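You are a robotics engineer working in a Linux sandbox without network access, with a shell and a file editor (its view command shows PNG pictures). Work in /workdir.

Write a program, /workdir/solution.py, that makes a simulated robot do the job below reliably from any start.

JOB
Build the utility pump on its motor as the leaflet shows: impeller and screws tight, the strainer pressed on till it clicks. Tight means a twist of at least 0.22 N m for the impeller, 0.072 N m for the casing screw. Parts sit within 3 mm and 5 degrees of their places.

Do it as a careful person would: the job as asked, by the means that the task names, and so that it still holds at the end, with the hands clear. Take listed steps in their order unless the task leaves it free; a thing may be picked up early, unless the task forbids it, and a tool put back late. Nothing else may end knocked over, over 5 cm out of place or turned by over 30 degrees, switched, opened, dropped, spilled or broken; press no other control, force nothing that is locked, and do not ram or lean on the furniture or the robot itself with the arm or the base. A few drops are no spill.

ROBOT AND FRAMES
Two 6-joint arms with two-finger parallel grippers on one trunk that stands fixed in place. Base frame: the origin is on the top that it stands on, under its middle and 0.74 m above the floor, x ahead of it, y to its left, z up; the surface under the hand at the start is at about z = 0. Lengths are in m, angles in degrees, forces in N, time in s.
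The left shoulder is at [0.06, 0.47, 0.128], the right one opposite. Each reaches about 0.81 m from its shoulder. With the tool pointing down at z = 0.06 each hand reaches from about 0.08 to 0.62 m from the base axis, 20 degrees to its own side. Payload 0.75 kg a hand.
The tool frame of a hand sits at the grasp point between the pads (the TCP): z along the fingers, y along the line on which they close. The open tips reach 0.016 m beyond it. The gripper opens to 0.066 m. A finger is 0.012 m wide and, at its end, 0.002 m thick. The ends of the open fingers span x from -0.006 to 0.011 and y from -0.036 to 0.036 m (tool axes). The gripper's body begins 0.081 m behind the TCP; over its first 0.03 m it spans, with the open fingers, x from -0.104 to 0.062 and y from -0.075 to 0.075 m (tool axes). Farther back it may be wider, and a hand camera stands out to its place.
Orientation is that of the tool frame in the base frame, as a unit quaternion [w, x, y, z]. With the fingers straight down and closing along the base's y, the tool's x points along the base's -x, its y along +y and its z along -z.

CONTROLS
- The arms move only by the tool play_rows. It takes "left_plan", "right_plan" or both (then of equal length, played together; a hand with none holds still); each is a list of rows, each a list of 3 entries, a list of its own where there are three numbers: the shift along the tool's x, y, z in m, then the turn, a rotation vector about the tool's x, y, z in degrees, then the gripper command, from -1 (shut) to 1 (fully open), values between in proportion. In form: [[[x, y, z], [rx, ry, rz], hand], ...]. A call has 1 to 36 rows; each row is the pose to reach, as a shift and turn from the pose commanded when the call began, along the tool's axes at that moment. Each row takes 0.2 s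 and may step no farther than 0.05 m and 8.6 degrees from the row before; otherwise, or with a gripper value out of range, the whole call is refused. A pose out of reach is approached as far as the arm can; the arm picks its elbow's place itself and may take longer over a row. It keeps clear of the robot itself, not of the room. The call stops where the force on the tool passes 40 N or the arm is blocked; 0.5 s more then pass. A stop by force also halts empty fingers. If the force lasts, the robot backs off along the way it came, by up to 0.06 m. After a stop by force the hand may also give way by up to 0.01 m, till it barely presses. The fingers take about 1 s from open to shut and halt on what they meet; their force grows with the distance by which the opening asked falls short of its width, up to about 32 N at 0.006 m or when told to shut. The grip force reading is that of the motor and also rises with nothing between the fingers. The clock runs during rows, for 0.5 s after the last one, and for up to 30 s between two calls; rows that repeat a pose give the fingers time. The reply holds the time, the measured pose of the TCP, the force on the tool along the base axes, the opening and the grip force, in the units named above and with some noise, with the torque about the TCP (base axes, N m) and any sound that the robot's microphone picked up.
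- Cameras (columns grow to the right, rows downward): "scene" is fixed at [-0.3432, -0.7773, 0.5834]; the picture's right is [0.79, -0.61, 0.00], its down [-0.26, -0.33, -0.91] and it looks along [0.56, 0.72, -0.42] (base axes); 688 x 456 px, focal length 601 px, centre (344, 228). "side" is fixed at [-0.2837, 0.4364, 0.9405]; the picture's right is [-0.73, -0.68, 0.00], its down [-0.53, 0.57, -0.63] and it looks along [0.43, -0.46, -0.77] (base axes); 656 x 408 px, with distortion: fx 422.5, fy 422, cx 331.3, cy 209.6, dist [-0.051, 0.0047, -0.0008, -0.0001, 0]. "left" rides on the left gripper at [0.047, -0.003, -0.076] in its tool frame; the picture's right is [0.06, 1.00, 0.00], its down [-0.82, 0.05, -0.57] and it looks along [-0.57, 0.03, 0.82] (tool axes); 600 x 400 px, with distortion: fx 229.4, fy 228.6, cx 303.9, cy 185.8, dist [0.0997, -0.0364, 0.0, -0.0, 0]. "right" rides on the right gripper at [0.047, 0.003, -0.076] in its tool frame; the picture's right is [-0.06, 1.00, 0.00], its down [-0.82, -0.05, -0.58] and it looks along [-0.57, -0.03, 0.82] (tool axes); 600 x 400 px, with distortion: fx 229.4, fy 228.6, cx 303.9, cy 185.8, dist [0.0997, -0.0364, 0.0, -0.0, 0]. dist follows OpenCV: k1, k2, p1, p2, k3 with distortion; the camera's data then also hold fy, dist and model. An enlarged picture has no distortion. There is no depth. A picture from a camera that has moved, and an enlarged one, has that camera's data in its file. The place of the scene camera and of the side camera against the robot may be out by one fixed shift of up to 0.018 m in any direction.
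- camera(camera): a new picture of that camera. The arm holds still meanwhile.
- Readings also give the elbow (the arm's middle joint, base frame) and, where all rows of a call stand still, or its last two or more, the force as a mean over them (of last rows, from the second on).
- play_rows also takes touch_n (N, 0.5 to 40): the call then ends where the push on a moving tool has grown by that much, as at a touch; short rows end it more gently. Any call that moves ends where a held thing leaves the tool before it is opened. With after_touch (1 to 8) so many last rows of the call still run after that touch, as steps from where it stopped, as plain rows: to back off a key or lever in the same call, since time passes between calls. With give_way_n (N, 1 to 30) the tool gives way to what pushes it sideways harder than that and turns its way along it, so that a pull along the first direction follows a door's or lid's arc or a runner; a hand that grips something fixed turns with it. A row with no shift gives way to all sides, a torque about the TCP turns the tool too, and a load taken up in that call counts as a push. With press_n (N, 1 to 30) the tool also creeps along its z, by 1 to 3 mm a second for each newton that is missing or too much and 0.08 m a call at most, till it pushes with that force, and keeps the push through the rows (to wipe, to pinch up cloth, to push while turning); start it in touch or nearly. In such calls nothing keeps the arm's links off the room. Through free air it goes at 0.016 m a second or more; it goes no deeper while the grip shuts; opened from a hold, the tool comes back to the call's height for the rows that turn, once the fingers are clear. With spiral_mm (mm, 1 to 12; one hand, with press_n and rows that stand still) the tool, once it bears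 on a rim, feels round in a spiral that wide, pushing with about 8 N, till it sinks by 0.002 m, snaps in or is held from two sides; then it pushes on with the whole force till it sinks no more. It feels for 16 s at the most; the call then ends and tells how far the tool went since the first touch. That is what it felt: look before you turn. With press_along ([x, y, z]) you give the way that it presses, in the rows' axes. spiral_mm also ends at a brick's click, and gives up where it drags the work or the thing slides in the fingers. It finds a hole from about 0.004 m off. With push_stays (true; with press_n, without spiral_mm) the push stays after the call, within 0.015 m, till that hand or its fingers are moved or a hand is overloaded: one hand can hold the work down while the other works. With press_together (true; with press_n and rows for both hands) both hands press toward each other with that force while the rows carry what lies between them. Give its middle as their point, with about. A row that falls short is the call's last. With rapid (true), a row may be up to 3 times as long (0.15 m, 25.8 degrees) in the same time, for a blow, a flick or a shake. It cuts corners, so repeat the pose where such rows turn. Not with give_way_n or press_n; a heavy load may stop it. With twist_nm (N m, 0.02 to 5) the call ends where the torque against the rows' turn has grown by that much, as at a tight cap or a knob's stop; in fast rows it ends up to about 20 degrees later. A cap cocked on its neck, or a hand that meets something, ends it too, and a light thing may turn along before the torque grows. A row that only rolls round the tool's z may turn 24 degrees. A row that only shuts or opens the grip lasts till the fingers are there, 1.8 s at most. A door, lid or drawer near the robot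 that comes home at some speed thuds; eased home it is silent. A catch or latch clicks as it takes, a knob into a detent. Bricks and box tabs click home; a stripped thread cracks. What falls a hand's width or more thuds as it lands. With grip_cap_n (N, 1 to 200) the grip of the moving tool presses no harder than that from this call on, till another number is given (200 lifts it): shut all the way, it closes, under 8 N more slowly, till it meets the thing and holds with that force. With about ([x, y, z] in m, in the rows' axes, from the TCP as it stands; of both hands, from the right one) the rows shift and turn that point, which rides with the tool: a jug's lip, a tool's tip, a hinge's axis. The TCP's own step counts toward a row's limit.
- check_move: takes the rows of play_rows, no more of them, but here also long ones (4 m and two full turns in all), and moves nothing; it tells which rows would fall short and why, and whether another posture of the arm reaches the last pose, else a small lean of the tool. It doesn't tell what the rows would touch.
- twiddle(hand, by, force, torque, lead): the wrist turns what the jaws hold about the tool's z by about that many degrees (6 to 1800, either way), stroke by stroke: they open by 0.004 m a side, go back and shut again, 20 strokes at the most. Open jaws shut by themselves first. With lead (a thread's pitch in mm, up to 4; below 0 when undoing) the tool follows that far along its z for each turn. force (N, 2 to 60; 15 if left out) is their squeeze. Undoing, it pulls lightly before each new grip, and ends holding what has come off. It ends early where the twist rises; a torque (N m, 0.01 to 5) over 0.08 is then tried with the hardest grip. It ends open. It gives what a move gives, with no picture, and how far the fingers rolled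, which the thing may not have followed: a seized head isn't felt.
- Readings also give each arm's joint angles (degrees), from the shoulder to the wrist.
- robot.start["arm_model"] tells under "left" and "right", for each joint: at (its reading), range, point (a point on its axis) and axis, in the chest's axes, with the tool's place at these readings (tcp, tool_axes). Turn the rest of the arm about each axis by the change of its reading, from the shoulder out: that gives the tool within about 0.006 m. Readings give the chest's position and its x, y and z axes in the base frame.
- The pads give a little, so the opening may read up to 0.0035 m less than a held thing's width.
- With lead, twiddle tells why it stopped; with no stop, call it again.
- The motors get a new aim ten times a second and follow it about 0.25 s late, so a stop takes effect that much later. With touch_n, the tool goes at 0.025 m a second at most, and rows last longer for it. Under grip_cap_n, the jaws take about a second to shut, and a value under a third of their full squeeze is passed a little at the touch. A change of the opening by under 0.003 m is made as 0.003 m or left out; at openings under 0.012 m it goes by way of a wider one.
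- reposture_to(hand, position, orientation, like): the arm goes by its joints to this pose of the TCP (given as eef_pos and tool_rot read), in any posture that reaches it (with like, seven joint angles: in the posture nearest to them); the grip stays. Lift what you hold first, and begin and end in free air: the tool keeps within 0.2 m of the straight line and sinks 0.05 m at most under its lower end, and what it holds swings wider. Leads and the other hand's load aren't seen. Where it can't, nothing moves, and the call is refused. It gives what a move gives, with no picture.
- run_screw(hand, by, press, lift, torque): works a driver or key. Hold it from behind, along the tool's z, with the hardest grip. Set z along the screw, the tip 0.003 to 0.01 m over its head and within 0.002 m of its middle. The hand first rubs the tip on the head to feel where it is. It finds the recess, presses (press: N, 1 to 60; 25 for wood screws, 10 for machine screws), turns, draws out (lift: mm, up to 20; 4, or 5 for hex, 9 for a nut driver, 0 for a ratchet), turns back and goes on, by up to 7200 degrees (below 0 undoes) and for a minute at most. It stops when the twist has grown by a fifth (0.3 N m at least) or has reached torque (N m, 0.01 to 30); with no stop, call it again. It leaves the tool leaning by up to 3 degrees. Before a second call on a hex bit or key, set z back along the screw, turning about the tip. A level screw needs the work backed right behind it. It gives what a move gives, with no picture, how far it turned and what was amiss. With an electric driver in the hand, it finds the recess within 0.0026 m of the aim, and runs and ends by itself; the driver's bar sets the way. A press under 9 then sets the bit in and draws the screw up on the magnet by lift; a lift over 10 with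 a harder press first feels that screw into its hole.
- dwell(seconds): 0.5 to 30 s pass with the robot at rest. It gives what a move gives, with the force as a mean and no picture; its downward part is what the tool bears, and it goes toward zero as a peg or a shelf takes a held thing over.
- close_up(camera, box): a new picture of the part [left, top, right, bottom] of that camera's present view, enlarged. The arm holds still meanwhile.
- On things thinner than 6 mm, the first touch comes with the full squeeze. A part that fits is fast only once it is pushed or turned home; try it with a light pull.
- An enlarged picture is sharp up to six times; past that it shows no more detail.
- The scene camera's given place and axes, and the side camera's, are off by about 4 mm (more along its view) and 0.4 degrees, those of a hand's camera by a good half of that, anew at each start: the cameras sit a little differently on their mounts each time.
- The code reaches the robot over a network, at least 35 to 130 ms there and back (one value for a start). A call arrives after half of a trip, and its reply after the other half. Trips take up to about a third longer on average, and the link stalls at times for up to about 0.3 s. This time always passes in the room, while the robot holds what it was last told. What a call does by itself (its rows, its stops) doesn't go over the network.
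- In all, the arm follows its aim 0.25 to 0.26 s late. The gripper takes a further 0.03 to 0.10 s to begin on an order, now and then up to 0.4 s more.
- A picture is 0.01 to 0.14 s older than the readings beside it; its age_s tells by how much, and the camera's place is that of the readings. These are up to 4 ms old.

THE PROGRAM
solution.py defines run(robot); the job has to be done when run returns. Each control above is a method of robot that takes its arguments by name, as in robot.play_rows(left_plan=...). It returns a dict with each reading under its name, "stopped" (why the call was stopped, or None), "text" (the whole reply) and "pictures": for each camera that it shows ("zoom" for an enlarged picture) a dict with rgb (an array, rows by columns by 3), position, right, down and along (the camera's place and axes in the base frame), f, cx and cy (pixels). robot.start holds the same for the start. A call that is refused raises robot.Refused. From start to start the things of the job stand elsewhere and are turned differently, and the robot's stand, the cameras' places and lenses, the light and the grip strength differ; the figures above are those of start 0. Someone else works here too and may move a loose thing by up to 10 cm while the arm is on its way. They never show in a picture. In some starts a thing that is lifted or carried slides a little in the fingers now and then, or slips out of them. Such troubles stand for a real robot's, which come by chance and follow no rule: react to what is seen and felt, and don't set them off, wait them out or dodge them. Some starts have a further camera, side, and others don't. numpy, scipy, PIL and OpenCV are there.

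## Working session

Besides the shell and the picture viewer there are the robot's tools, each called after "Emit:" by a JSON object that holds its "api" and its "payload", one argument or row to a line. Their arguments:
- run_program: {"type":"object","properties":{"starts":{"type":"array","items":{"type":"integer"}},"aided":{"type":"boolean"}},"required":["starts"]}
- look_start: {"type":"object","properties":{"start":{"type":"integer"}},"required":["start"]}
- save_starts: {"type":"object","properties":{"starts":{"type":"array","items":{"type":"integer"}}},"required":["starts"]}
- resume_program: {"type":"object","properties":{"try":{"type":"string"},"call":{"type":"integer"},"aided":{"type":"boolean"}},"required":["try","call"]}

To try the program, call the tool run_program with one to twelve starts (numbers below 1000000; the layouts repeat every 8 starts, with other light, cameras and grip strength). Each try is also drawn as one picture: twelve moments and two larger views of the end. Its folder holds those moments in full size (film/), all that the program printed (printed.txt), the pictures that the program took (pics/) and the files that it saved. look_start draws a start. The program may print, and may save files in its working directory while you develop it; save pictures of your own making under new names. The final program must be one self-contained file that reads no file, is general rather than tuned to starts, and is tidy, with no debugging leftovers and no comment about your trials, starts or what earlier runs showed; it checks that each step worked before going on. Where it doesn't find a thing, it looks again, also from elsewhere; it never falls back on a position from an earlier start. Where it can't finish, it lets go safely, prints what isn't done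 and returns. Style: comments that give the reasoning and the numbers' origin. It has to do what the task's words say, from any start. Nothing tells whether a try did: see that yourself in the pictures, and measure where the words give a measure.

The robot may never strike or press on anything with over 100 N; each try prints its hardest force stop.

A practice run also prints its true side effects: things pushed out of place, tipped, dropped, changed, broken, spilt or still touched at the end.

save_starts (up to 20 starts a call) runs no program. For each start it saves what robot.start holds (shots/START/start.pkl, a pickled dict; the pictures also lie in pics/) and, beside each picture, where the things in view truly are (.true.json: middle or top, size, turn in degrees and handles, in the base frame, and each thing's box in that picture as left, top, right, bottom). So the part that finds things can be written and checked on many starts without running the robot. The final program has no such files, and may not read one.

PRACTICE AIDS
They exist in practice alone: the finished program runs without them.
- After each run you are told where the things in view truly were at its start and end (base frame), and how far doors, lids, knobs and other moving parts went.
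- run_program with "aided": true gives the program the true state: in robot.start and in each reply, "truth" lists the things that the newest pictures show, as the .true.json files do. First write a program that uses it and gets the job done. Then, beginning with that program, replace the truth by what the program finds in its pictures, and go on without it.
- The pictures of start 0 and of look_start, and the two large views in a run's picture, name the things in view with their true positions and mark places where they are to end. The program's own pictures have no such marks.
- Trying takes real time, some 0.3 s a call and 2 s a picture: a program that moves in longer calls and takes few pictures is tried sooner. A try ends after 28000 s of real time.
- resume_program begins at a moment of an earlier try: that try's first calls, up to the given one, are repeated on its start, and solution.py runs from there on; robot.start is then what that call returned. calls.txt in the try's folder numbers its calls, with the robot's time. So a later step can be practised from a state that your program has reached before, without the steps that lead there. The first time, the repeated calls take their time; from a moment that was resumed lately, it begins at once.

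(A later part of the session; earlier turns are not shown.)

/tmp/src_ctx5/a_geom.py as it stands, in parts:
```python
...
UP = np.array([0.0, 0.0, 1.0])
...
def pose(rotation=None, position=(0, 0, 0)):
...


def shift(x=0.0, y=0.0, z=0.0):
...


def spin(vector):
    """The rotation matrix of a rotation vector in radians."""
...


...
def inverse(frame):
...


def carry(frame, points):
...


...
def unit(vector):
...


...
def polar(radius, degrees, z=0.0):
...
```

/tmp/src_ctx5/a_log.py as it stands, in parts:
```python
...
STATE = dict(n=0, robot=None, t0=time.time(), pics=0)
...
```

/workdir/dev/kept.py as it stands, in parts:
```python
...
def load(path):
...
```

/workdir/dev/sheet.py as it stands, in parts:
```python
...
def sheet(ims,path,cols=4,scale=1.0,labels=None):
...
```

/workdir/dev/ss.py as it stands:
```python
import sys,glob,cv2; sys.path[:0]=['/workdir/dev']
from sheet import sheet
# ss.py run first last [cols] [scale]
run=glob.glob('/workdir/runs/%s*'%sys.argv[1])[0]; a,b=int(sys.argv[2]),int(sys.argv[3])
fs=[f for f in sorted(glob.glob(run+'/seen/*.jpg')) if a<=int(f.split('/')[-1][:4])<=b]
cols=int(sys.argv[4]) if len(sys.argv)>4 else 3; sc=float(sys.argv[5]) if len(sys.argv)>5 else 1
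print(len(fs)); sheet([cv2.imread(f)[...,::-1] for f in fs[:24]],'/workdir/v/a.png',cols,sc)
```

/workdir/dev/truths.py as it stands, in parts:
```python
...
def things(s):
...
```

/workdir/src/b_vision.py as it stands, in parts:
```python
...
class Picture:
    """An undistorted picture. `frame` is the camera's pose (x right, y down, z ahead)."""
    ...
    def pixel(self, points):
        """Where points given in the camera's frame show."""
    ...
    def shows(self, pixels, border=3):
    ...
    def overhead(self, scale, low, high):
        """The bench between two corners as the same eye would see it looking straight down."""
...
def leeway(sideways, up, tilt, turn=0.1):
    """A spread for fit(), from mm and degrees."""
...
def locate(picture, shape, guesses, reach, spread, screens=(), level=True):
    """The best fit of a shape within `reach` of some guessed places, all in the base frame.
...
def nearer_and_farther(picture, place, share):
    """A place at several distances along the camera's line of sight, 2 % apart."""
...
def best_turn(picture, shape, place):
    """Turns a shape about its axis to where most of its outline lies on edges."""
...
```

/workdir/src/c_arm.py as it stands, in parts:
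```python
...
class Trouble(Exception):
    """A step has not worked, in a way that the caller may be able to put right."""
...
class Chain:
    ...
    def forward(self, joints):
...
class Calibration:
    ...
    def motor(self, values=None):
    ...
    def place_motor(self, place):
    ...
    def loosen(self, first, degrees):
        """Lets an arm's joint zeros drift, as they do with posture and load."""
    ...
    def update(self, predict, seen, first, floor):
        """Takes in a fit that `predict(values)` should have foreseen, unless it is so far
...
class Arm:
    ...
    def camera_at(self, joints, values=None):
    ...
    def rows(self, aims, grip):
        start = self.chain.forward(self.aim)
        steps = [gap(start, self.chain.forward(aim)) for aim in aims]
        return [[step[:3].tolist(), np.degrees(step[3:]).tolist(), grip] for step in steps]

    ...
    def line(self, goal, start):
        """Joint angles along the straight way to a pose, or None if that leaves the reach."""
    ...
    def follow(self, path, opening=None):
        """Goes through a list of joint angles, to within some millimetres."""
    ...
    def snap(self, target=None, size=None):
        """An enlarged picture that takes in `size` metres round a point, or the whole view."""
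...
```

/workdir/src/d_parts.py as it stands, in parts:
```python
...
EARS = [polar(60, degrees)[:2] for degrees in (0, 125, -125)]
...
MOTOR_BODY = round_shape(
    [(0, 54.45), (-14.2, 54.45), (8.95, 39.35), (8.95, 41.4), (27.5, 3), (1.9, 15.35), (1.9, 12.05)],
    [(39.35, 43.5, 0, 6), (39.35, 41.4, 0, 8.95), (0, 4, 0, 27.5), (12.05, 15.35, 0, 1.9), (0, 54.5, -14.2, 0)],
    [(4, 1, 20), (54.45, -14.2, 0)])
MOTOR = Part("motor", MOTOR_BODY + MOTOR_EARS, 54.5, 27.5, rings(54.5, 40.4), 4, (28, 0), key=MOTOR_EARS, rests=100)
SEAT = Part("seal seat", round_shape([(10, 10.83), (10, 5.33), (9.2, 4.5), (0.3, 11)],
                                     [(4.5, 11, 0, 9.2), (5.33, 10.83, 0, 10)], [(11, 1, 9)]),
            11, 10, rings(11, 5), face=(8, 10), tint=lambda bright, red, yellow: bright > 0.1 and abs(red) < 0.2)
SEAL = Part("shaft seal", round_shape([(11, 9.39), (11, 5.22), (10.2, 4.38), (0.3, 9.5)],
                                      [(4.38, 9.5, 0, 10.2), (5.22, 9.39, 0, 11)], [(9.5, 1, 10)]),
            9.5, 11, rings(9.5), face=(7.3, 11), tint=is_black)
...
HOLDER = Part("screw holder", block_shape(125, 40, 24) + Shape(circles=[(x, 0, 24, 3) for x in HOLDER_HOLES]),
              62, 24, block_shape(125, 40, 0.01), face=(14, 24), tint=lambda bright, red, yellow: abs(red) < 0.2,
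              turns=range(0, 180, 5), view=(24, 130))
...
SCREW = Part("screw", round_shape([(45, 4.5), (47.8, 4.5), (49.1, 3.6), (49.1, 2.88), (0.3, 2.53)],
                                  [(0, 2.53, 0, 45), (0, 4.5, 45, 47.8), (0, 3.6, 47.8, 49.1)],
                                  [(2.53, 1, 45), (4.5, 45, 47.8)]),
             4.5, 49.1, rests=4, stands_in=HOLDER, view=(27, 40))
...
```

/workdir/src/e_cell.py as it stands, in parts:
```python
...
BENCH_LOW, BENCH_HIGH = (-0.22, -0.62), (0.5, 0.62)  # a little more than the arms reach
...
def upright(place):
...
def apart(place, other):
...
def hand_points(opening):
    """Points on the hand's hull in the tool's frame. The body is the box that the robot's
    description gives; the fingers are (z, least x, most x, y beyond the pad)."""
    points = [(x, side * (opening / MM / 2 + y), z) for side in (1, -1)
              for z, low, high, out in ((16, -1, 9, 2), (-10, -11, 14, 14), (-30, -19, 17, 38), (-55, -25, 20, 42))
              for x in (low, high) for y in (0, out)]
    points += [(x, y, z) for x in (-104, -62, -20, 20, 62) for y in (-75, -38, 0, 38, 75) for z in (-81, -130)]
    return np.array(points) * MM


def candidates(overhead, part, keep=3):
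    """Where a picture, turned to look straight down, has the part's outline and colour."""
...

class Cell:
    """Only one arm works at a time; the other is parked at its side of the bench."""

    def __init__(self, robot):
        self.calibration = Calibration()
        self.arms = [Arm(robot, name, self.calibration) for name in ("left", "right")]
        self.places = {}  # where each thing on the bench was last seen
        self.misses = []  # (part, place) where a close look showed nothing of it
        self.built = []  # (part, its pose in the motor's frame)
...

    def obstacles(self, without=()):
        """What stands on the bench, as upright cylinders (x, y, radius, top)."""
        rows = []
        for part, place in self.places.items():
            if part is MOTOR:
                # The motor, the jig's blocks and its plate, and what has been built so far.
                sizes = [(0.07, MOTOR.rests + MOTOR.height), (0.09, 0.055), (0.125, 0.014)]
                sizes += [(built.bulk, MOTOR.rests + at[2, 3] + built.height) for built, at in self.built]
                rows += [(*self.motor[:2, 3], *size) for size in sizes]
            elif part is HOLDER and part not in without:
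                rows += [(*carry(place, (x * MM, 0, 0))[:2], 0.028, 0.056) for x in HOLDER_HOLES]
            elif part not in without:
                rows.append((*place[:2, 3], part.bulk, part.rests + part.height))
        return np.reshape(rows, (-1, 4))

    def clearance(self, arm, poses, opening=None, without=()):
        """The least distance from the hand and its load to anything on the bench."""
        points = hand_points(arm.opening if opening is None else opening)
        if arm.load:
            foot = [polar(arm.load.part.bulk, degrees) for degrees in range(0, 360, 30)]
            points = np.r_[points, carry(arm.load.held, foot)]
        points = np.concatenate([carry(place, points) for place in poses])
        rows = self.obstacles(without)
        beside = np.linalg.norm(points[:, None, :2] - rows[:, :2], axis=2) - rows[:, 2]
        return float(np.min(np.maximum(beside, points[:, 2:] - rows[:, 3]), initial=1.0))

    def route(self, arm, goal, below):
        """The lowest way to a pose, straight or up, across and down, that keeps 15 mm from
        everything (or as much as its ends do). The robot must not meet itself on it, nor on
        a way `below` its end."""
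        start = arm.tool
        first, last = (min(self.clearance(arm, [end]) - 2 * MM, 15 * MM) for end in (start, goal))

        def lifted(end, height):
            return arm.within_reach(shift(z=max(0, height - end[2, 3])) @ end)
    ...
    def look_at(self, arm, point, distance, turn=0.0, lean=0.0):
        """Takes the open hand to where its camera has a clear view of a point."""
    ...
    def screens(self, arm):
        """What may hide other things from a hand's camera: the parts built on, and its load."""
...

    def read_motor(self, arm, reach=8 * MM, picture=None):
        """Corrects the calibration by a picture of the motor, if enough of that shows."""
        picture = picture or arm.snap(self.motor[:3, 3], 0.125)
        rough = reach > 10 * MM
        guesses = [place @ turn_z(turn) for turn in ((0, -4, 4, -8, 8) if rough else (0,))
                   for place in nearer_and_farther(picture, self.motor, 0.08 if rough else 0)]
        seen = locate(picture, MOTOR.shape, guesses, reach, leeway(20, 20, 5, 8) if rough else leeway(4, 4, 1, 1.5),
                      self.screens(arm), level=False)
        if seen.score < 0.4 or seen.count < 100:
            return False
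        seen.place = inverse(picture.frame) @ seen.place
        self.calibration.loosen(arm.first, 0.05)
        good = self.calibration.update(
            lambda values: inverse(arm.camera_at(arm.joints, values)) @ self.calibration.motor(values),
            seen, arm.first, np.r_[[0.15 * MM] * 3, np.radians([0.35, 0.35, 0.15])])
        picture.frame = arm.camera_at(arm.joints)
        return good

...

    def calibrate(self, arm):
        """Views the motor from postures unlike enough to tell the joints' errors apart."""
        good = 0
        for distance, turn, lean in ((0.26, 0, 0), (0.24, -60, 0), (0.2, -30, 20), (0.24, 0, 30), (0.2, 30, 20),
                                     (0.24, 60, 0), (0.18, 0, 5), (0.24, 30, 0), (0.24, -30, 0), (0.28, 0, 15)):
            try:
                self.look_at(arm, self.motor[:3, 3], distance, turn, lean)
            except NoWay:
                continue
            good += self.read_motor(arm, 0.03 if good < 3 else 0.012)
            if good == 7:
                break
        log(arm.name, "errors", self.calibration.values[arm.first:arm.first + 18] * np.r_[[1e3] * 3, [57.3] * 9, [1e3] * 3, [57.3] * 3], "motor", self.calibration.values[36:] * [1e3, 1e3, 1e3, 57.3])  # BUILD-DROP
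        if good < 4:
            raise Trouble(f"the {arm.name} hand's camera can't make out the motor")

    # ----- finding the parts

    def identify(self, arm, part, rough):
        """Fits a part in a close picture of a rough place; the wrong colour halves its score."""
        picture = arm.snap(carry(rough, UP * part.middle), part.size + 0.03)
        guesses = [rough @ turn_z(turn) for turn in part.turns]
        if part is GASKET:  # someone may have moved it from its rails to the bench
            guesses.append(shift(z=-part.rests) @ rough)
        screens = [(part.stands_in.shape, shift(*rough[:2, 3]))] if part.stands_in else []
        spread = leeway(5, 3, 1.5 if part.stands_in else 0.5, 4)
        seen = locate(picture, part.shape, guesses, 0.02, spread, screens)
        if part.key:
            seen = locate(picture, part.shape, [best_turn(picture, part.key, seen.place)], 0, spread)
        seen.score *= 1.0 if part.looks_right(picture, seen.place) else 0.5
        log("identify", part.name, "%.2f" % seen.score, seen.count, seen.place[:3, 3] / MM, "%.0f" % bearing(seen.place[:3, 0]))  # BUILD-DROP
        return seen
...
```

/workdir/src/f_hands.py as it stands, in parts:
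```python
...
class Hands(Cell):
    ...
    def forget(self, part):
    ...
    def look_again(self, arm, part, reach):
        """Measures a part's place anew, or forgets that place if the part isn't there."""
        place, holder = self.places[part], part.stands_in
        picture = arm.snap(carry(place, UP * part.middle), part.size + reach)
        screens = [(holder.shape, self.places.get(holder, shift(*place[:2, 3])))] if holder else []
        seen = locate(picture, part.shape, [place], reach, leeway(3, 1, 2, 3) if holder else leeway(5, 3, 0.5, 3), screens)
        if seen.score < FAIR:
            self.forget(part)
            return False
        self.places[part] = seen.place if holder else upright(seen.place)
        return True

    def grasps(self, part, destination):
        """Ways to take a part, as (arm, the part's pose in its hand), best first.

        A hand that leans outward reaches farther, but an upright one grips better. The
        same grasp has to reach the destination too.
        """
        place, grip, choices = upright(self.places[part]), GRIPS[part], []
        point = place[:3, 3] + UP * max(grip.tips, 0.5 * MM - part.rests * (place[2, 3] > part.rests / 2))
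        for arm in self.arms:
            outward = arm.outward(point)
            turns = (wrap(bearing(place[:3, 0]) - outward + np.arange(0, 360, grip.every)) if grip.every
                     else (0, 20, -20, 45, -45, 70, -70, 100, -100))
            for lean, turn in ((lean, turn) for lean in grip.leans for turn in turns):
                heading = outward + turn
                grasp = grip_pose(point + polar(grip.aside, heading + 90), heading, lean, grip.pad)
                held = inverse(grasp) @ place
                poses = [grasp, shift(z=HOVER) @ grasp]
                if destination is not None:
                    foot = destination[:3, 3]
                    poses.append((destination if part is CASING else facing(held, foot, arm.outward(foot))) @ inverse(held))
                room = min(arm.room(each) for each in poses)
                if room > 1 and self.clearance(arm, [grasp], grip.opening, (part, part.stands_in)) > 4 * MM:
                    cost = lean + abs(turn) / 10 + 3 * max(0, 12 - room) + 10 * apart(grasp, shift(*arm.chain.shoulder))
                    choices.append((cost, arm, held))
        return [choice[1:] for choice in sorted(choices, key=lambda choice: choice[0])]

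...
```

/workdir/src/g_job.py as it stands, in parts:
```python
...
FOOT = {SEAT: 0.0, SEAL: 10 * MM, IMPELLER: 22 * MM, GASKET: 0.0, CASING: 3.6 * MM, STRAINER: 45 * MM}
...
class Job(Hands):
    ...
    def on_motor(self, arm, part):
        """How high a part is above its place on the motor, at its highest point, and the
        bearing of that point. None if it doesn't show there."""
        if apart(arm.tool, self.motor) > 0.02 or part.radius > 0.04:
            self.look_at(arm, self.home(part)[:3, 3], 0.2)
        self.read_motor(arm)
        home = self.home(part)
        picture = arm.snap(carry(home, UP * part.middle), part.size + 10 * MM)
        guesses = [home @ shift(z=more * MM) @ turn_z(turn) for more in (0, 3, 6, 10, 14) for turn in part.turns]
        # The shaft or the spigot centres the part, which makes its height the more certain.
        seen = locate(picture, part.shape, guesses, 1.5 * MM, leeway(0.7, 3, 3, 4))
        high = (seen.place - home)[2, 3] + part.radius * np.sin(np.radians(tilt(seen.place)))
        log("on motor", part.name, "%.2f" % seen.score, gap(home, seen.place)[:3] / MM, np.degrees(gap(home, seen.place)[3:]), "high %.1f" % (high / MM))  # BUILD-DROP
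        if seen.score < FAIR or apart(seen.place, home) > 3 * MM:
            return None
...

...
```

View /workdir/v/a.png

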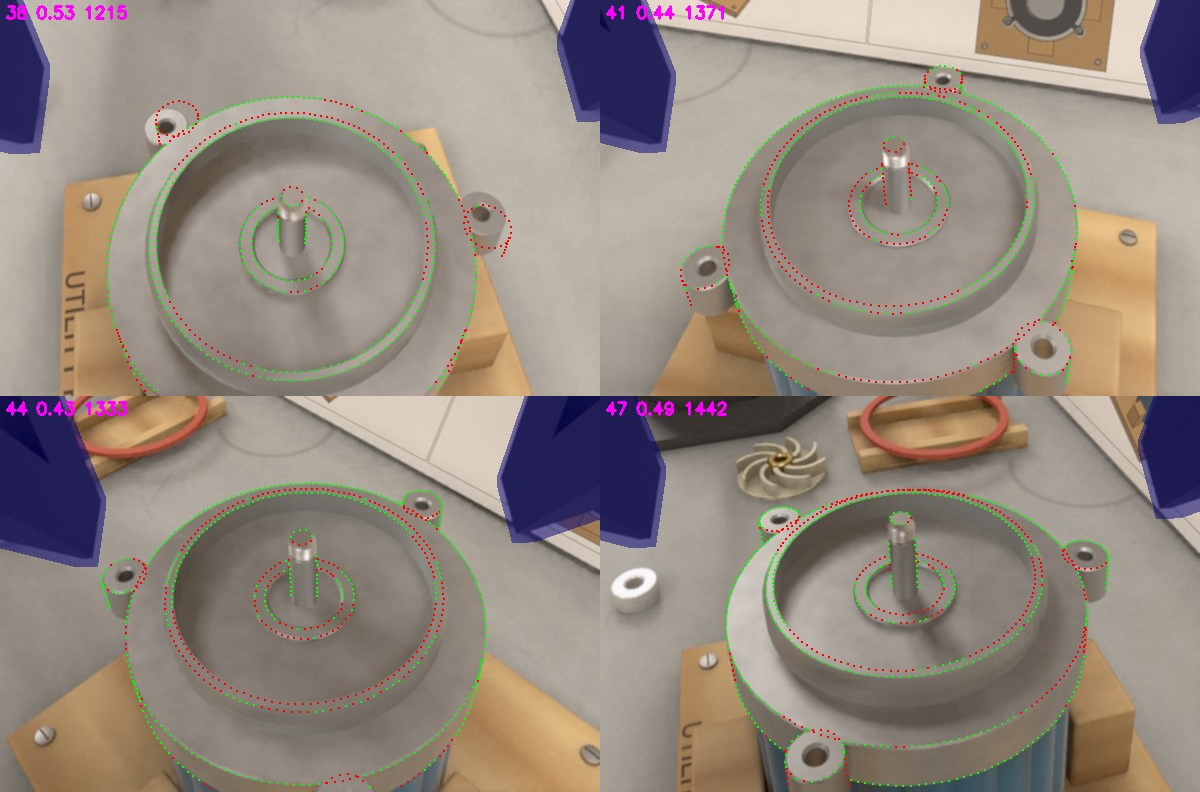

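```bash
cd /workdir; grep -h "on motor" runs/046_*/log.txt | cut -c1-150; python3 - <<'E'
import sys; sys.path[:0]=['dev']
from truths import things
for t in things(0).values() if isinstance(things(0),dict) else things(0): print(t)
E
```

```text
[180 177s] on motor seal seat 0.48 [-0.16 -0.03  0.28] [-2.18 -0.64 -0.06] high 0.7
[217 224s] on motor shaft seal 0.47 [-0.67  0.01  1.01] [-4.87 -0.01  0.05] high 1.8
[142 126s] on motor seal seat 0.47 [-0.08  0.44  1.11] [-0.9  -3.18 -0.  ] high 1.7
[173 161s] on motor shaft seal 0.45 [-0.2  -0.42 -0.59] [-3.31 -0.08 -0.02] high -0.0
[198 194s] on motor impeller 0.63 [0.1  0.02 2.66] [ 0.04  0.06 15.78] high 2.7
[206 197s] on motor impeller 0.65 [-0.    0.12  3.26] [-0.04  0.13 15.9 ] high 3.3
[208 197s] on motor impeller 0.65 [-0.06  0.12  3.52] [-0.1   0.14 15.93] high 3.6
[216 202s] on motor impeller 0.64 [-0.    0.11  3.29] [-0.1   0.24 15.92] high 3.4
[218 202s] on motor impeller 0.65 [-0.02  0.15  3.52] [-0.16  0.24 15.96] high 3.7
[226 206s] on motor impeller 0.63 [-0.05  0.13  3.26] [-0.2   0.18 15.88] high 3.4
[228 206s] on motor impeller 0.63 [-0.1   0.16  3.29] [-0.17  0.17 15.74] high 3.4
[361 363s] on motor seal seat 0.46 [0.17 0.63 0.55] [-1.35 -1.36 -0.07] high 0.9
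[391 397s] on motor shaft seal 0.47 [-0.43  0.01  1.86] [-7.01 -0.23  0.01] high 3.0
[405 414s] on motor shaft seal 0.49 [-0.55  0.46  1.3 ] [-4.66  0.72  0.1 ] high 2.1
[429 449s] on motor impeller 0.64 [-0.03 -0.1   3.12] [ 0.12  0.15 16.9 ] high 3.2
[437 453s] on motor impeller 0.65 [-0.04  0.24  2.73] [ 0.05  0.18 16.92] high 2.8
[439 453s] on motor impeller 0.65 [-0.06  0.11  3.38] [ 0.    0.2  16.94] high 3.5
[447 457s] on motor impeller 0.65 [-0.02 -0.14  3.43] [ 0.01  0.2  16.98] high 3.5
[449 457s] on motor impeller 0.64 [-0.03  0.08  3.43] [ 0.03  0.2  17.  ] high 3.5
[456 457s] on motor impeller 0.64 [-0.04  0.13  3.42] [ 0.04  0.23 17.01] high 3.5
[458 457s] on motor impeller 0.64 [-0.03  0.13  3.4 ] [ 0.03  0.23 17.  ] high 3.5
[184 177s] on motor seal seat 0.42 [ 0.14 -0.99 -0.27] [-6.66 -1.29  0.01] high 1.0
[217 218s] on motor shaft seal 0.45 [-0.43  0.4  -2.86] [-2.83  0.03 -0.15] high -2.4
[255 250s] on motor impeller 0.07 [-0.39  1.77  0.31] [ 0.29  0.48 38.98] high 0.6
[297 283s] on motor impeller 0.07 [-0.34  1.46  0.9 ] [ 2.96 -0.17 37.23] high 2.3
[336 314s] on motor impeller 0.07 [ 0.21  1.88 -0.17] [-0.19  1.07 37.07] high 0.4
[175 165s] on motor seal seat 0.38 [-0.35  1.15  1.48] [-0.28 -0.72 -0.04] high 1.6
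[205 201s] on motor shaft seal 0.42 [-0.41 -0.57  0.35] [-7.35 -0.58  0.08] high 1.6
[233 242s] on motor impeller 0.59 [ 0.03 -0.04  3.72] [ 0.2   0.16 17.33] high 3.8
[241 246s] on motor impeller 0.60 [-0.01  0.01  3.87] [ 0.13  0.27 17.3 ] high 4.0
[243 246s] on motor impeller 0.60 [-0.03  0.16  4.  ] [ 0.13  0.31 17.31] high 4.2
[251 251s] on motor impeller 0.59 [-0.03  0.26  3.78] [ 0.22  0.16 17.1 ] high 3.9
[253 251s] on motor impeller 0.58 [-0.05  0.22  3.72] [ 0.17  0.2  17.15] high 3.8
[260 251s] on motor impeller 0.59 [-0.04  0.25  3.72] [ 0.18  0.22 17.17] high 3.9
[262 251s] on motor impeller 0.59 [-0.05  0.28  3.71] [ 0.18  0.25 17.17] high 3.9
[122 119s] on motor seal seat 0.49 [-0.11 -0.48  0.41] [-4.98  0.59  0.  ] high 1.4
[163 140s] on motor seal seat 0.38 [-0.46  1.08  0.48] [ 1.91  0.98 -0.02] high 0.9
[207 191s] on motor shaft seal 0.43 [-0.11 -0.46 -2.15] [0.15 1.32 1.98] high -1.9
[235 231s] on motor impeller 0.61 [ 0.03 -0.04  3.63] [ 0.16  0.19 21.33] high 3.7
[243 234s] on motor impeller 0.63 [-0.02 -0.03  3.76] [ 0.05  0.26 21.26] high 3.9
[245 234s] on motor impeller 0.62 [-0.07  0.08  3.78] [ 0.06  0.27 21.28] high 3.9
[253 239s] on motor impeller 0.62 [-0.11  0.09  3.33] [ 0.    0.23 21.35] high 3.4
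[255 239s] on motor impeller 0.63 [-0.1   0.11  3.61] [-0.03  0.22 21.32] high 3.7
[262 239s] on motor impeller 0.62 [-0.08  0.13  3.71] [-0.07  0.2  21.33] high 3.8
[264 239s] on motor impeller 0.62 [-0.09  0.13  3.69] [-0.08  0.25 21.33] high 3.8
[141 130s] on motor seal seat 0.38 [-1.13 -0.34 -0.77] [-2.57  7.45  0.03] high 0.7
[179 174s] on motor shaft seal 0.45 [-0.38  0.01  1.06] [-6.33  0.1   0.05] high 2.1
[203 207s] on motor impeller 0.60 [ 0.07 -0.11  3.47] [0.11 0.15 0.88] high 3.6
[211 211s] on motor impeller 0.64 [0.06 0.02 3.64] [0.08 0.36 0.93] high 3.8
[213 211s] on motor impeller 0.64 [0.06 0.08 3.79] [0.01 0.37 0.96] high 4.0
[221 216s] on motor impeller 0.62 [-0.08  0.49  3.59] [0.   0.22 0.92] high 3.7
[223 216s] on motor impeller 0.62 [0.01 0.15 3.69] [-0.1   0.26  0.96] high 3.8
[230 216s] on motor impeller 0.62 [-0.    0.16  3.66] [-0.12  0.29  0.96] high 3.8
[232 216s] on motor impeller 0.62 [0.03 0.15 3.69] [-0.15  0.3   0.99] high 3.9
{'name': 'seal seat', 'centre': [0.115, 0.262, 0.005], 'size': [0.022, 0.022, 0.01], 'yaw': -110.0, 'tilt': 0, 'foot_top_z': [0.0, 0.01], 'box': [249, 329, 259, 339]}
{'name': 'shaft seal', 'centre': [0.004, 0.246, 0.006], 'size': [0.019, 0.019, 0.011], 'yaw': -70.0, 'tilt': 0, 'foot_top_z': [0.0, 0.011], 'box': [287, 357, 297, 367]}
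{'name': 'casing gasket', 'centre': [0.201, 0.363, 0.016], 'size': [0.098, 0.098, 0.004], 'yaw': -90.0, 'tilt': 0, 'foot_top_z': [0.014, 0.018], 'box': [172, 318, 216, 361]}
{'name': 'volute casing', 'centre': [0.29, -0.226, 0.025], 'size': [0.136, 0.117, 0.05], 'yaw': -85.0, 'tilt': 0, 'foot_top_z': [0.0, 0.05], 'box': [321, 162, 361, 204]}
{'name': 'impeller', 'centre': [0.11, 0.167, 0.006], 'size': [0.055, 0.055, 0.012], 'yaw': -81.0, 'tilt': 0, 'foot_top_z': [0.0, 0.012], 'box': [273, 297, 297, 320]}
{'name': 'casing screw', 'centre': [0.072, -0.126, 0.029], 'size': [0.009, 0.009, 0.049], 'yaw': -109.0, 'tilt': 0, 'foot_top_z': [0.004, 0.053]}
{'name': 'inlet strainer', 'centre': [0.256, -0.388, 0.012], 'size': [0.052, 0.052, 0.024], 'yaw': -78.0, 'tilt': 0, 'foot_top_z': [0.0, 0.024], 'box': [373, 151, 390, 168]}
{'name': 'leaflet', 'centre': [0.408, 0.125, 0.133], 'size': [0.42, 0.193, 0.265], 'yaw': -85.0, 'tilt': 0, 'foot_top_z': [0.0, 0.265], 'box': [135, 108, 297, 305]}
{'name': 'gasket rest', 'centre': [0.201, 0.363, 0.007], 'size': [0.06, 0.11, 0.014], 'yaw': -90.0, 'tilt': 0, 'foot_top_z': [0.0, 0.014], 'box': [170, 315, 221, 367]}
{'name': 'stubby screwdriver', 'centre': [0.038, -0.299, 0.054], 'size': [0.095, 0.036, 0.033], 'yaw': 97.0, 'tilt': 83, 'foot_top_z': [0.005, 0.104], 'handles': [[0.038, -0.303, 0.08]], 'box': [420, 187, 434, 204]}
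{'name': 'driver holder', 'centre': [0.04, -0.302, 0.018], 'size': [0.06, 0.06, 0.036], 'yaw': -73.0, 'tilt': 0, 'foot_top_z': [0.0, 0.036], 'box': [409, 195, 422, 217]}
```

```bash
cd /workdir; python3 - <<'E'
import re,glob,cv2,sys
sys.path[:0]=['dev']
from sheet import sheet
ims=[]
for s in (31,26,28,25):
    d='runs/046_start%d'%s
    k=0
    for l in open(d+'/log.txt'):
        if 'on motor' in l and 'impeller' not in l and k<3:
            n=int(re.match(r'\[(\d+)',l).group(1)); k+=1
            ims.append(cv2.imread(sorted(glob.glob(d+'/seen/%04d_*'%n))[-1])[...,::-1])
sheet(ims[:9],'v/a.png',3,0.75)
E
```

```text
(no output)
```

View /workdir/v/a.png

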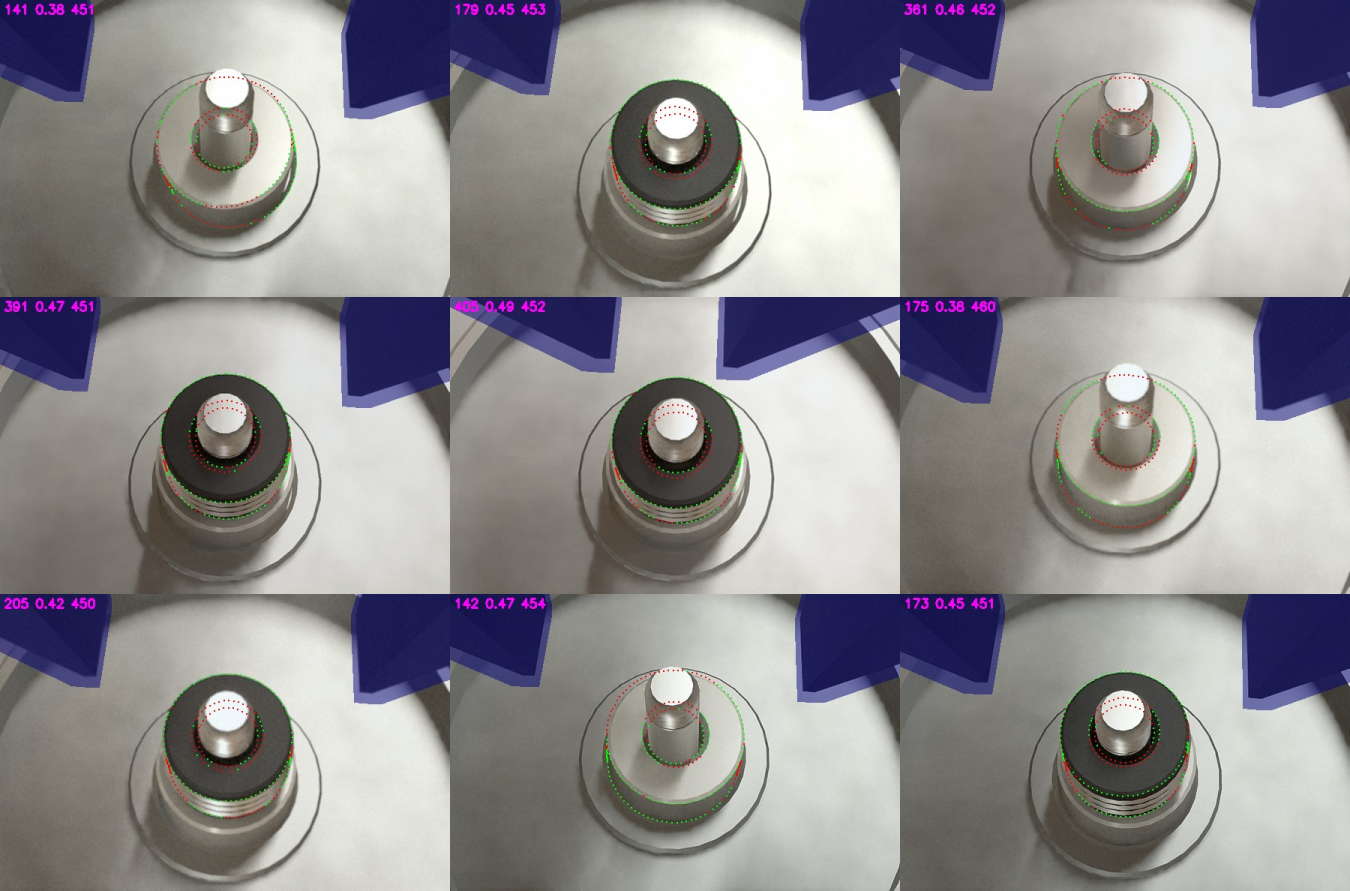

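```bash
cd /workdir; cat > dev/kp.py <<'E'
import sys; sys.path[:0]=['/workdir/src','/workdir/dev']
import pickle,glob
from g_job import *
import b_vision,e_cell,f_hands,g_job,c_arm,a_log
a_log.STATE['file']='/tmp/kp.log'
for m in (b_vision,): m.show=lambda *a,**k:None
def kept(run,n):
    d=pickle.load(open(glob.glob('/workdir/runs/%s*/kept/%04d.pkl'%(run,n))[0],'rb'))
    F=d['frame']
    p=Picture(dict(rgb=cv2.imdecode(d['png'],1),f=d['f'],cx=d['centre'][0]+.5,cy=d['centre'][1]+.5,position=F[:3,3],right=F[:3,0],down=F[:3,1],along=F[:3,2]))
    p.masked=np.unpackbits(d['masked'])[:p.masked.size].reshape(p.masked.shape); p.d=d; p.number=n
    return p
def motor_of(d):
    x,y,z,t=d['values'][36:]; return pose(spin(UP*t),(x,y,z))
E
python3 - <<'E'
import sys; sys.path[:0]=['/workdir/dev']
from kp import *
from sheet import sheet
ims=[]
for run in ('046_start24','046_start29'):
    ns=sorted(int(f[-8:-4]) for f in glob.glob('/workdir/runs/%s/kept/*.pkl'%run))
    full=[n for n in ns if n>55 and kept(run,n).f<300][:8]
    print(full)
    k=0
    for n in full:
        p=kept(run,n); M=motor_of(p.d)
        if np.linalg.norm(p.frame[:2,3]-M[:2,3])>0.25 or k>=3: continue
        k+=1
        g=np.stack(np.meshgrid(np.arange(-150,150,.75),np.arange(150,-150,-.75)),-1)/1000
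        P=carry(inverse(p.frame)@M,np.dstack([g,np.full(g.shape[:2],-0.088)]))
        px=p.pixel(P).astype(np.float32)
        im=cv2.remap(p.rgb,px[...,0],px[...,1],1).copy()
        for v in (-90,-60,60,90):
            c=int((v+150)/.75); cv2.line(im,(c,0),(c,399),(255,0,0),1); cv2.line(im,(0,c),(399,c),(255,0,0),1)
        ims.append(im)
sheet(ims,'/workdir/v/a.png',3,1)
E
```

```text
[61, 75, 82, 87, 94, 99, 104, 108]
[61, 74, 80, 84, 126, 131, 137, 143]
```

View /workdir/v/a.png

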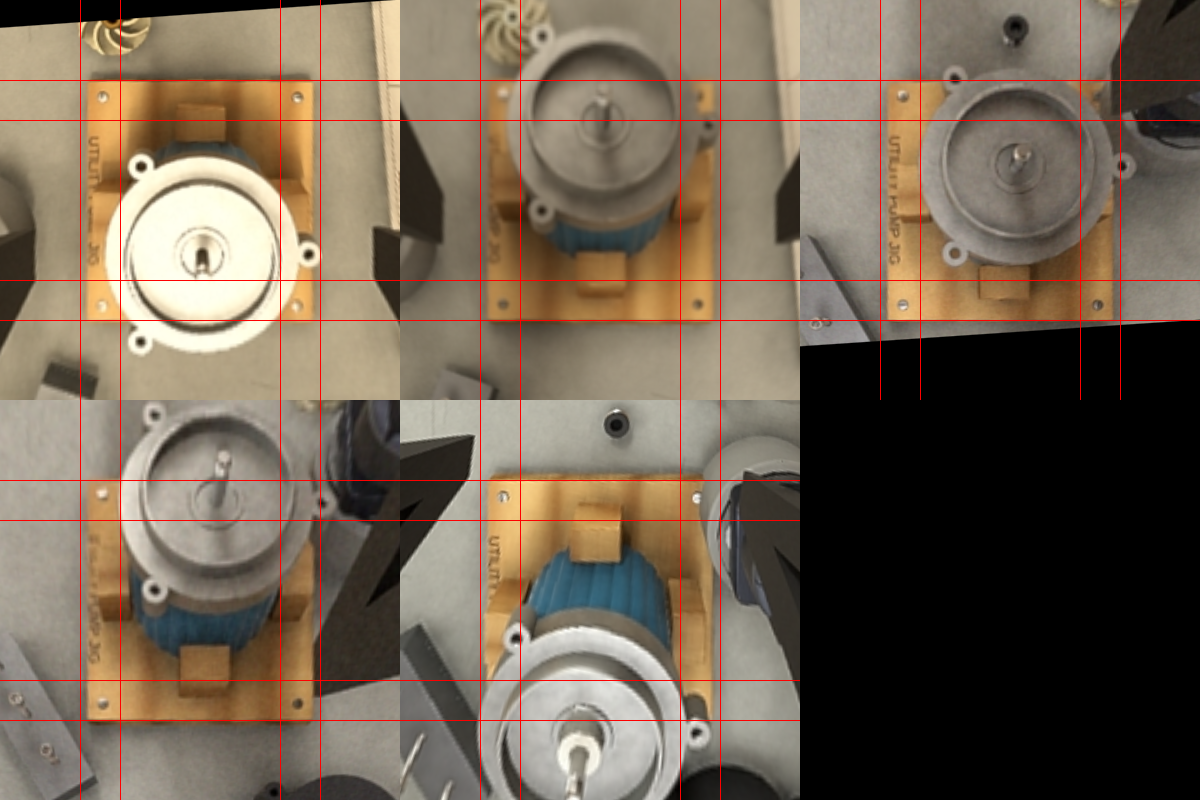

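```bash
cd /workdir
python3 - <<'E'
import re
def sub(f,a,b,n=1):
    s=open(f).read(); assert a in s,(f,a); open(f,'w').write(s.replace(a,b,n))
e='src/e_cell.py'
s=open(e).read()
i=s.index('    def obstacles('); j=s.index('    def route(')
s=s[:i]+'''    def obstacles(self, without=()):
        """What stands on the bench, as upright boxes with round corners:
        (place, half its length and width, the corners' radius, its top)."""
        rows = []
        for part, place in self.places.items():
            if part is MOTOR:
                # The jig's plate and blocks, the flange with its spigot, the shaft and the ears.
                rows += [(self.motor, (0.086, 0.091), 0, 0.014), (self.motor, 0, 0.076, 0.055),
                         (self.motor, 0, MOTOR.radius, 0.11), (self.motor, 0, 0.02, MOTOR.rests + MOTOR.height)]
                rows += [(self.motor @ shift(*ear * MM), 0, 0.009, MOTOR.rests) for ear in EARS]
                rows += [(self.motor, 0, built.bulk, MOTOR.rests + at[2, 3] + built.height) for built, at in self.built]
            elif part is HOLDER and part not in without:
                rows += [(place, (0.063, 0.02), 0, part.height), (place, (0.04, 0), 0.01, SCREW.rests + SCREW.height)]
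            elif part not in without:
                rows.append((place, 0, part.bulk, part.rests + part.height))
        return rows

    def clearance(self, arm, poses, opening=None, without=()):
        """The least distance from the hand and its load to anything on the bench."""
        points = hand_points(arm.opening if opening is None else opening)
        if arm.load:
            foot = [polar(arm.load.part.bulk, degrees) for degrees in range(0, 360, 20)]
            points = np.r_[points, carry(arm.load.held, foot + [np.zeros(3)])]
        points, least = np.concatenate([carry(place, points) for place in poses]), 1.0
        for place, half, radius, top in self.obstacles(without):
            beyond = np.maximum(np.abs(carry(inverse(upright(place)), points)[:, :2]) - half, 0)
            least = min(least, np.maximum(np.linalg.norm(beyond, axis=1) - radius, points[:, 2] - top).min())
        return least

'''+s[j:]
s=s.replace('''    points += [(x, y, z) for x in (-104, -62, -20, 20, 62) for y in (-75, -38, 0, 38, 75) for z in (-81, -130)]''',
'''    points += [(x, y, z) for x in np.linspace(-104, 62, 9) for y in np.linspace(-75, 75, 9) for z in (-81, -130)]''')
i=s.index('    def read_motor('); j=s.index('    def calibrate(')
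s=s[:i]+'''    def take_in(self, arm, picture, seen):
        """Corrects the calibration by a fit of the motor, if enough of that shows."""
        if seen.score < 0.4 or seen.count < 100:
            return False
        seen.place = inverse(picture.frame) @ seen.place
        self.calibration.loosen(arm.first, 0.05)
        return self.calibration.update(
            lambda values: inverse(arm.camera_at(arm.joints, values)) @ self.calibration.motor(values),
            seen, arm.first, np.r_[[0.15 * MM] * 3, np.radians([0.35, 0.35, 0.15])])

    def read_motor(self, arm):
        """Keeps the calibration true in the posture that an arm has at the motor."""
        picture = arm.snap(self.motor[:3, 3], 0.125)
        return self.take_in(arm, picture, locate(picture, MOTOR.shape, [self.motor], 8 * MM, leeway(4, 4, 1, 1.5),
                                                 self.screens(arm), level=False))

    def find_motor(self, arm):
        """Looks along the middle of the bench until the motor shows with all its ears."""
        for x, y in ((0.16, 0.05), (0.24, 0.1), (0.14, -0.06), (0.14, 0.18), (0.28, -0.04)):
            target = np.array([x, y, MOTOR.rests])
            self.look_at(arm, target, 0.29)
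            for rough in candidates(arm.snap().overhead(1 * MM, BENCH_LOW, BENCH_HIGH), MOTOR, 2):
                if apart(rough, shift(*target)) > 0.2:
                    continue
                self.look_at(arm, rough[:3, 3], 0.28)
                seen = fit_motor(arm.snap(rough[:3, 3], 0.17), rough)
                if seen.score > 0.45:
                    self.calibration.place_motor(shift(z=MOTOR.rests - seen.place[2, 3]) @ seen.place)
                    self.places[MOTOR] = self.motor
                    return
        raise Trouble("the motor is nowhere to be seen")

'''+s[j:]
i=s.index('    def calibrate('); j=s.index('    # ----- finding the parts')
s=s[:i]+'''    def calibrate(self, arm):
        """Views the motor from postures unlike enough to tell the joints' errors apart.

        One false fit at the outset would make the true ones after it look false. If
        several are turned down, it therefore starts afresh, with the views that follow.
        """
        views = ((0.26, 0, 0), (0.24, -60, 0), (0.2, -30, 20), (0.24, 0, 30), (0.2, 30, 20),
                 (0.24, 60, 0), (0.18, 0, 5), (0.24, 30, 0), (0.24, -30, 0), (0.28, 0, 15))
        outset = self.calibration.values.copy(), self.calibration.doubt.copy()
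        good, bad = 0, 0
        for distance, turn, lean in views * 3:
            try:
                self.look_at(arm, self.motor[:3, 3], distance, turn, lean)
            except NoWay:
                continue
            if good < 3:
                picture = arm.snap(self.motor[:3, 3], 0.16)
                taken = self.take_in(arm, picture, fit_motor(picture, self.motor))
            else:
                taken = self.read_motor(arm)
            good, bad = good + taken, bad + (not taken)
            if good == 7:
                log(arm.name, "errors", self.calibration.values[arm.first:arm.first + 18] * np.r_[[1e3] * 3, [57.3] * 9, [1e3] * 3, [57.3] * 3], "motor", self.calibration.values[36:] * [1e3, 1e3, 1e3, 57.3])  # BUILD-DROP
                return
            if bad > max(good, 1):
                log("calibration starts afresh")  # BUILD-DROP
                self.calibration.values, self.calibration.doubt = (each.copy() for each in outset)
                good, bad = 0, 0
        raise Trouble(f"the {arm.name} hand's camera can't make out the motor")

'''+s[j:]
s=s.replace('''class Cell:''','''def fit_motor(picture, guess):
    """Fits the motor from a poor guess: first its round body, then the turn of its ears."""
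    seen = locate(picture, MOTOR_BODY, nearer_and_farther(picture, guess, 0.08), 0.04, leeway(20, 20, 5), level=False)
    return locate(picture, MOTOR.shape, [best_turn(picture, MOTOR.key, seen.place)], 0, leeway(20, 20, 5, 3))


class Cell:''',1)
open(e,'w').write(s)

c='src/c_arm.py'
sub(c,'''        steps = [gap(start, self.chain.forward(aim)) for aim in aims]
        return [[step[:3].tolist(), np.degrees(step[3:]).tolist(), grip] for step in steps]''',
'''        rows, last = [], np.zeros(3)
        for aim in aims:
            step = gap(start, self.chain.forward(aim))
            turn = np.degrees(step[3:])
            if np.linalg.norm(turn - last) > 180:  # past half a turn, a rotation vector flips over
                turn = turn - 360 * unit(turn)
            rows.append([step[:3].tolist(), turn.tolist(), grip])
            last = turn
        return rows''')
f='src/f_hands.py'
sub(f,"else (0, 20, -20, 45, -45, 70, -70, 100, -100))","else range(-160, 161, 20))")
sub(f,'''            self.forget(part)
            raise Trouble(f"neither arm can get at''','''            del self.places[part]  # it is to be looked for anew, in case it lies elsewhere
            raise Trouble(f"neither arm can get at''')
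g='src/g_job.py'
sub(g,'''        seen = locate(picture, part.shape, guesses, 1.5 * MM, leeway(0.7, 3, 3, 4))''',
'''        spread = leeway(0.7, 3, 3, 4) if part.radius > 0.04 else leeway(0.3, 3, 0.3, 4)
        seen = locate(picture, part.shape, guesses, 1.5 * MM, spread, [(MOTOR_BODY, self.motor)])''')
E
cat > /tmp/t1.py <<'E'
import sys,re; sys.path[:0]=['/workdir/dev']
from kp import *
for s in range(24,32):
    run='046_start%d'%s
    for l in open('/workdir/runs/%s/log.txt'%run):
        if 'on motor' in l and 'impeller' not in l:
            n=int(re.match(r'\[(\d+)',l).group(1)); p=kept(run,n); M=motor_of(p.d)
            part=SEAT if 'seat' in l else SEAL
            home=M@shift(z=FOOT[part]); out=[]
            for off in (0,-3,-6):
                h=home@shift(z=off*MM)
                guesses=[h@shift(z=m*MM) for m in (0,3,6,10,14)]
                seen=locate(p,part.shape,guesses,1.5*MM,leeway(.3,3,.3,4),[(MOTOR_BODY,M)])
                out.append('%.2f %s'%(seen.score,gap(home,seen.place)[:3]/MM))
            print(s,n,part.name,*out)
# rough motor fits
for s,ns in ((26,(38,41,44,47)),):
    for n in ns:
        p=kept('046_start%d'%s,n); M=motor_of(p.d); seen=fit_motor(p,M)
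        print(n,'%.2f'%seen.score,gap(M,seen.place)[:3]/MM,np.degrees(gap(M,seen.place)[3:]))
E
python3 /tmp/t1.py
```

```text
24 180 seal seat 0.48 [-0.35  0.62  1.11] 0.48 [-0.35  0.62  1.11] 0.48 [-0.35  0.62  1.11]
24 217 shaft seal 0.49 [-0.58  0.61  1.26] 0.47 [-0.31 -0.23 -0.87] 0.47 [-0.31 -0.23 -0.87]
25 142 seal seat 0.47 [-0.7   0.74  1.  ] 0.47 [-0.67  0.56  0.63] 0.47 [-0.67  0.56  0.63]
25 173 shaft seal 0.53 [-0.06 -0.27 -1.05] 0.54 [-0.01 -0.4  -1.36] 0.54 [-0.01 -0.4  -1.36]
26 361 seal seat 0.50 [-0.16  1.36  1.66] 0.50 [-0.16  1.36  1.66] 0.50 [-0.11  1.1   1.08]
26 391 shaft seal 0.51 [-0.06 -0.45 -0.93] 0.52 [-0.05 -0.53 -1.1 ] 0.52 [-0.05 -0.53 -1.1 ]
26 405 shaft seal 0.52 [-0.54  2.04  3.55] 0.52 [-0.54  2.04  3.55] 0.50 [-0.48  1.76  2.65]
27 184 seal seat 0.54 [-0.34  0.88  1.04] 0.54 [-0.49  1.31  2.04] 0.58 [ 0.46 -1.51 -4.62]
27 217 shaft seal 0.51 [-0.55  1.22 -1.74] 0.52 [-0.49  1.05 -2.24] 0.52 [-0.54  1.22 -1.74]
28 175 seal seat 0.44 [-0.46  1.29  1.67] 0.50 [ 0.27 -1.29 -4.18] 0.49 [ 0.29 -1.36 -4.32]
28 205 shaft seal 0.48 [-0.17 -0.28 -1.03] 0.48 [-0.17 -0.28 -1.03] 0.48 [-0.17 -0.28 -1.03]
29 122 seal seat 0.49 [0.13 1.06 1.27] 0.49 [0.14 1.3  1.72] 0.47 [-0.14  0.45 -0.32]
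30 163 seal seat 0.44 [-0.12  0.52 -0.46] 0.43 [-0.08  0.16 -1.35] 0.51 [ 0.41 -1.33 -4.65]
30 207 shaft seal 0.50 [ 0.01 -0.26 -1.59] 0.51 [ 0.13 -0.62 -2.56] 0.51 [ 0.05 -0.4  -1.98]
31 141 seal seat 0.47 [-0.24  0.91  1.05] 0.47 [-0.24  0.91  1.05] 0.47 [-0.24  0.91  1.05]
31 179 shaft seal 0.50 [ 0.01 -0.16 -1.02] 0.50 [ 0.01 -0.16 -1.02] 0.50 [ 0.06 -0.36 -1.53]
38 0.58 [ -5.01 -12.11  -2.3 ] [-1.21  1.8  -0.17]
41 0.44 [ 0.39  0.16 -2.84] [-2.05  0.25  4.11]
44 0.43 [ 1.83 -0.62 -1.51] [-0.56 -0.46  4.23]
47 0.49 [1.91 0.55 1.54] [ 0.13 -1.3   3.37]
```

```bash
cd /workdir; sed -i 's/seen=locate(p,part.shape,guesses,1.5\*MM,leeway(.3,3,.3,4),\[(MOTOR_BODY,M)\])/seen=max((locate(p,part.shape,[g],0,leeway(.02,3,.05,4),[(MOTOR_BODY,M)]) for g in [h@shift(z=m*MM) for m in range(0,15,2)]),key=Fit.merit)/' /tmp/t1.py; python3 /tmp/t1.py | head -16
```

```text
24 180 seal seat 0.42 [-0.04 -0.01 -0.28] 0.42 [-0.04 -0.01 -0.29] 0.42 [-0.04 -0.01 -0.28]
24 217 shaft seal 0.30 [0.01 0.01 0.01] 0.30 [ 0.01  0.   -0.44] 0.30 [0.01 0.01 0.01]
25 142 seal seat 0.31 [-0.    0.   -0.63] 0.31 [ 0.    0.   -0.53] 0.31 [-0.    0.   -0.63]
25 173 shaft seal 0.38 [-0.05 -0.02 -0.74] 0.38 [-0.05 -0.02 -0.74] 0.38 [-0.05 -0.02 -0.74]
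26 361 seal seat 0.40 [ 0.02  0.01 -1.19] 0.40 [ 0.02  0.01 -1.19] 0.40 [ 0.02  0.01 -1.19]
26 391 shaft seal 0.33 [-0.01 -0.    0.14] 0.33 [-0.01 -0.    0.14] 0.33 [-0.01 -0.    0.13]
26 405 shaft seal 0.43 [-0.03 -0.01 -1.41] 0.44 [-0.03 -0.01 -1.37] 0.44 [-0.03 -0.01 -1.39]
27 184 seal seat 0.51 [-0.01  0.   -0.74] 0.51 [-0.01  0.   -0.74] 0.51 [-0.01  0.   -0.74]
27 217 shaft seal 0.21 [0.01 0.01 2.18] 0.40 [ 0.01  0.01 -5.  ] 0.41 [ 0.01  0.01 -5.  ]
28 175 seal seat 0.33 [-0.02 -0.   -0.98] 0.35 [-0.01 -0.   -2.33] 0.35 [-0.01 -0.   -2.33]
28 205 shaft seal 0.28 [ 0.    0.   -0.29] 0.28 [ 0.   0.  -0.3] 0.28 [ 0.    0.   -0.29]
29 122 seal seat 0.47 [-0.02  0.   -0.37] 0.47 [-0.03  0.   -0.37] 0.47 [-0.02  0.   -0.37]
30 163 seal seat 0.38 [-0.01  0.   -2.02] 0.42 [-0.01 -0.   -0.68] 0.38 [-0.01  0.   -2.05]
30 207 shaft seal 0.43 [-0.03 -0.01 -1.23] 0.43 [-0.03 -0.01 -1.23] 0.43 [-0.03 -0.01 -1.24]
31 141 seal seat 0.47 [ 0.02  0.01 -0.77] 0.47 [ 0.02  0.01 -0.77] 0.47 [ 0.02  0.01 -0.77]
31 179 shaft seal 0.47 [-0.01 -0.01 -0.71] 0.47 [-0.01 -0.01 -0.71] 0.48 [-0.01 -0.01 -0.7 ]
```

```bash
cd /workdir; grep -h -v '  land' runs/046_start27/log.txt | awk -F'[][ ]' '$2>=205 && $2<=218' | cut -c1-200; python3 dev/ss.py 046_start27 216 217 2 1
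```

```text
[205 204s]   push 0 [-0.3  -0.52 15.8 ] [ 1.1 -1.6  4.1]
[206 205s]   push 0 [-0.18 -0.68 14.3 ] [ 1.4 -4.7 11.4]
[207 206s]   push 5 [-0.27 -0.54 12.09] [ 0.7  0.9 10. ]
[208 208s]   push 10 [-0.17 -0.65  9.99] [-0.2  5.8 12.2]
[209 209s]   push 15 [-0.09 -0.49  8.49] [ 1.3 -1.6 22.5]
[210 211s]   push 20 [ 0.   -0.49  8.29] [ 0.6 -0.4 25.1]
[211 212s]   push 25 [ 0.16 -0.32 -1.89] [ 3.3 -7.5 22.7]
[212 213s]   push 25 [ 0.18 -0.28 -2.  ] [ 2.8 -7.5 24.6]
[216 218s]     locate 0.64 902 [-0.03  0.32 -0.48] [0.2  0.   0.14]
[216 218s] calibration 0 surprise 1.6 [-0.03  0.32 -0.48] [0.2  0.   0.14]
[217 218s]     locate 0.45 438 [-0.43  0.4  -2.86] [-2.83  0.03 -0.15]
[217 218s] on motor shaft seal 0.45 [-0.43  0.4  -2.86] [-2.83  0.03 -0.15] high -2.4
[217 218s]    TRUTH shaft seal [176.  30. 116.] -54.0 0 [0.11, 0.121]
[217 218s] CHECKPOINT s2 call 217
[217 218s] === STEP 3 screw the impeller on cpu 27
[218 218s] check_move ["left hand would fall short: row 11 (row 11: the arm would meet the robot's body; short by 0.016 m and 0.0 degrees; no clear posture reaches the last pose from here; it does wit
2
```

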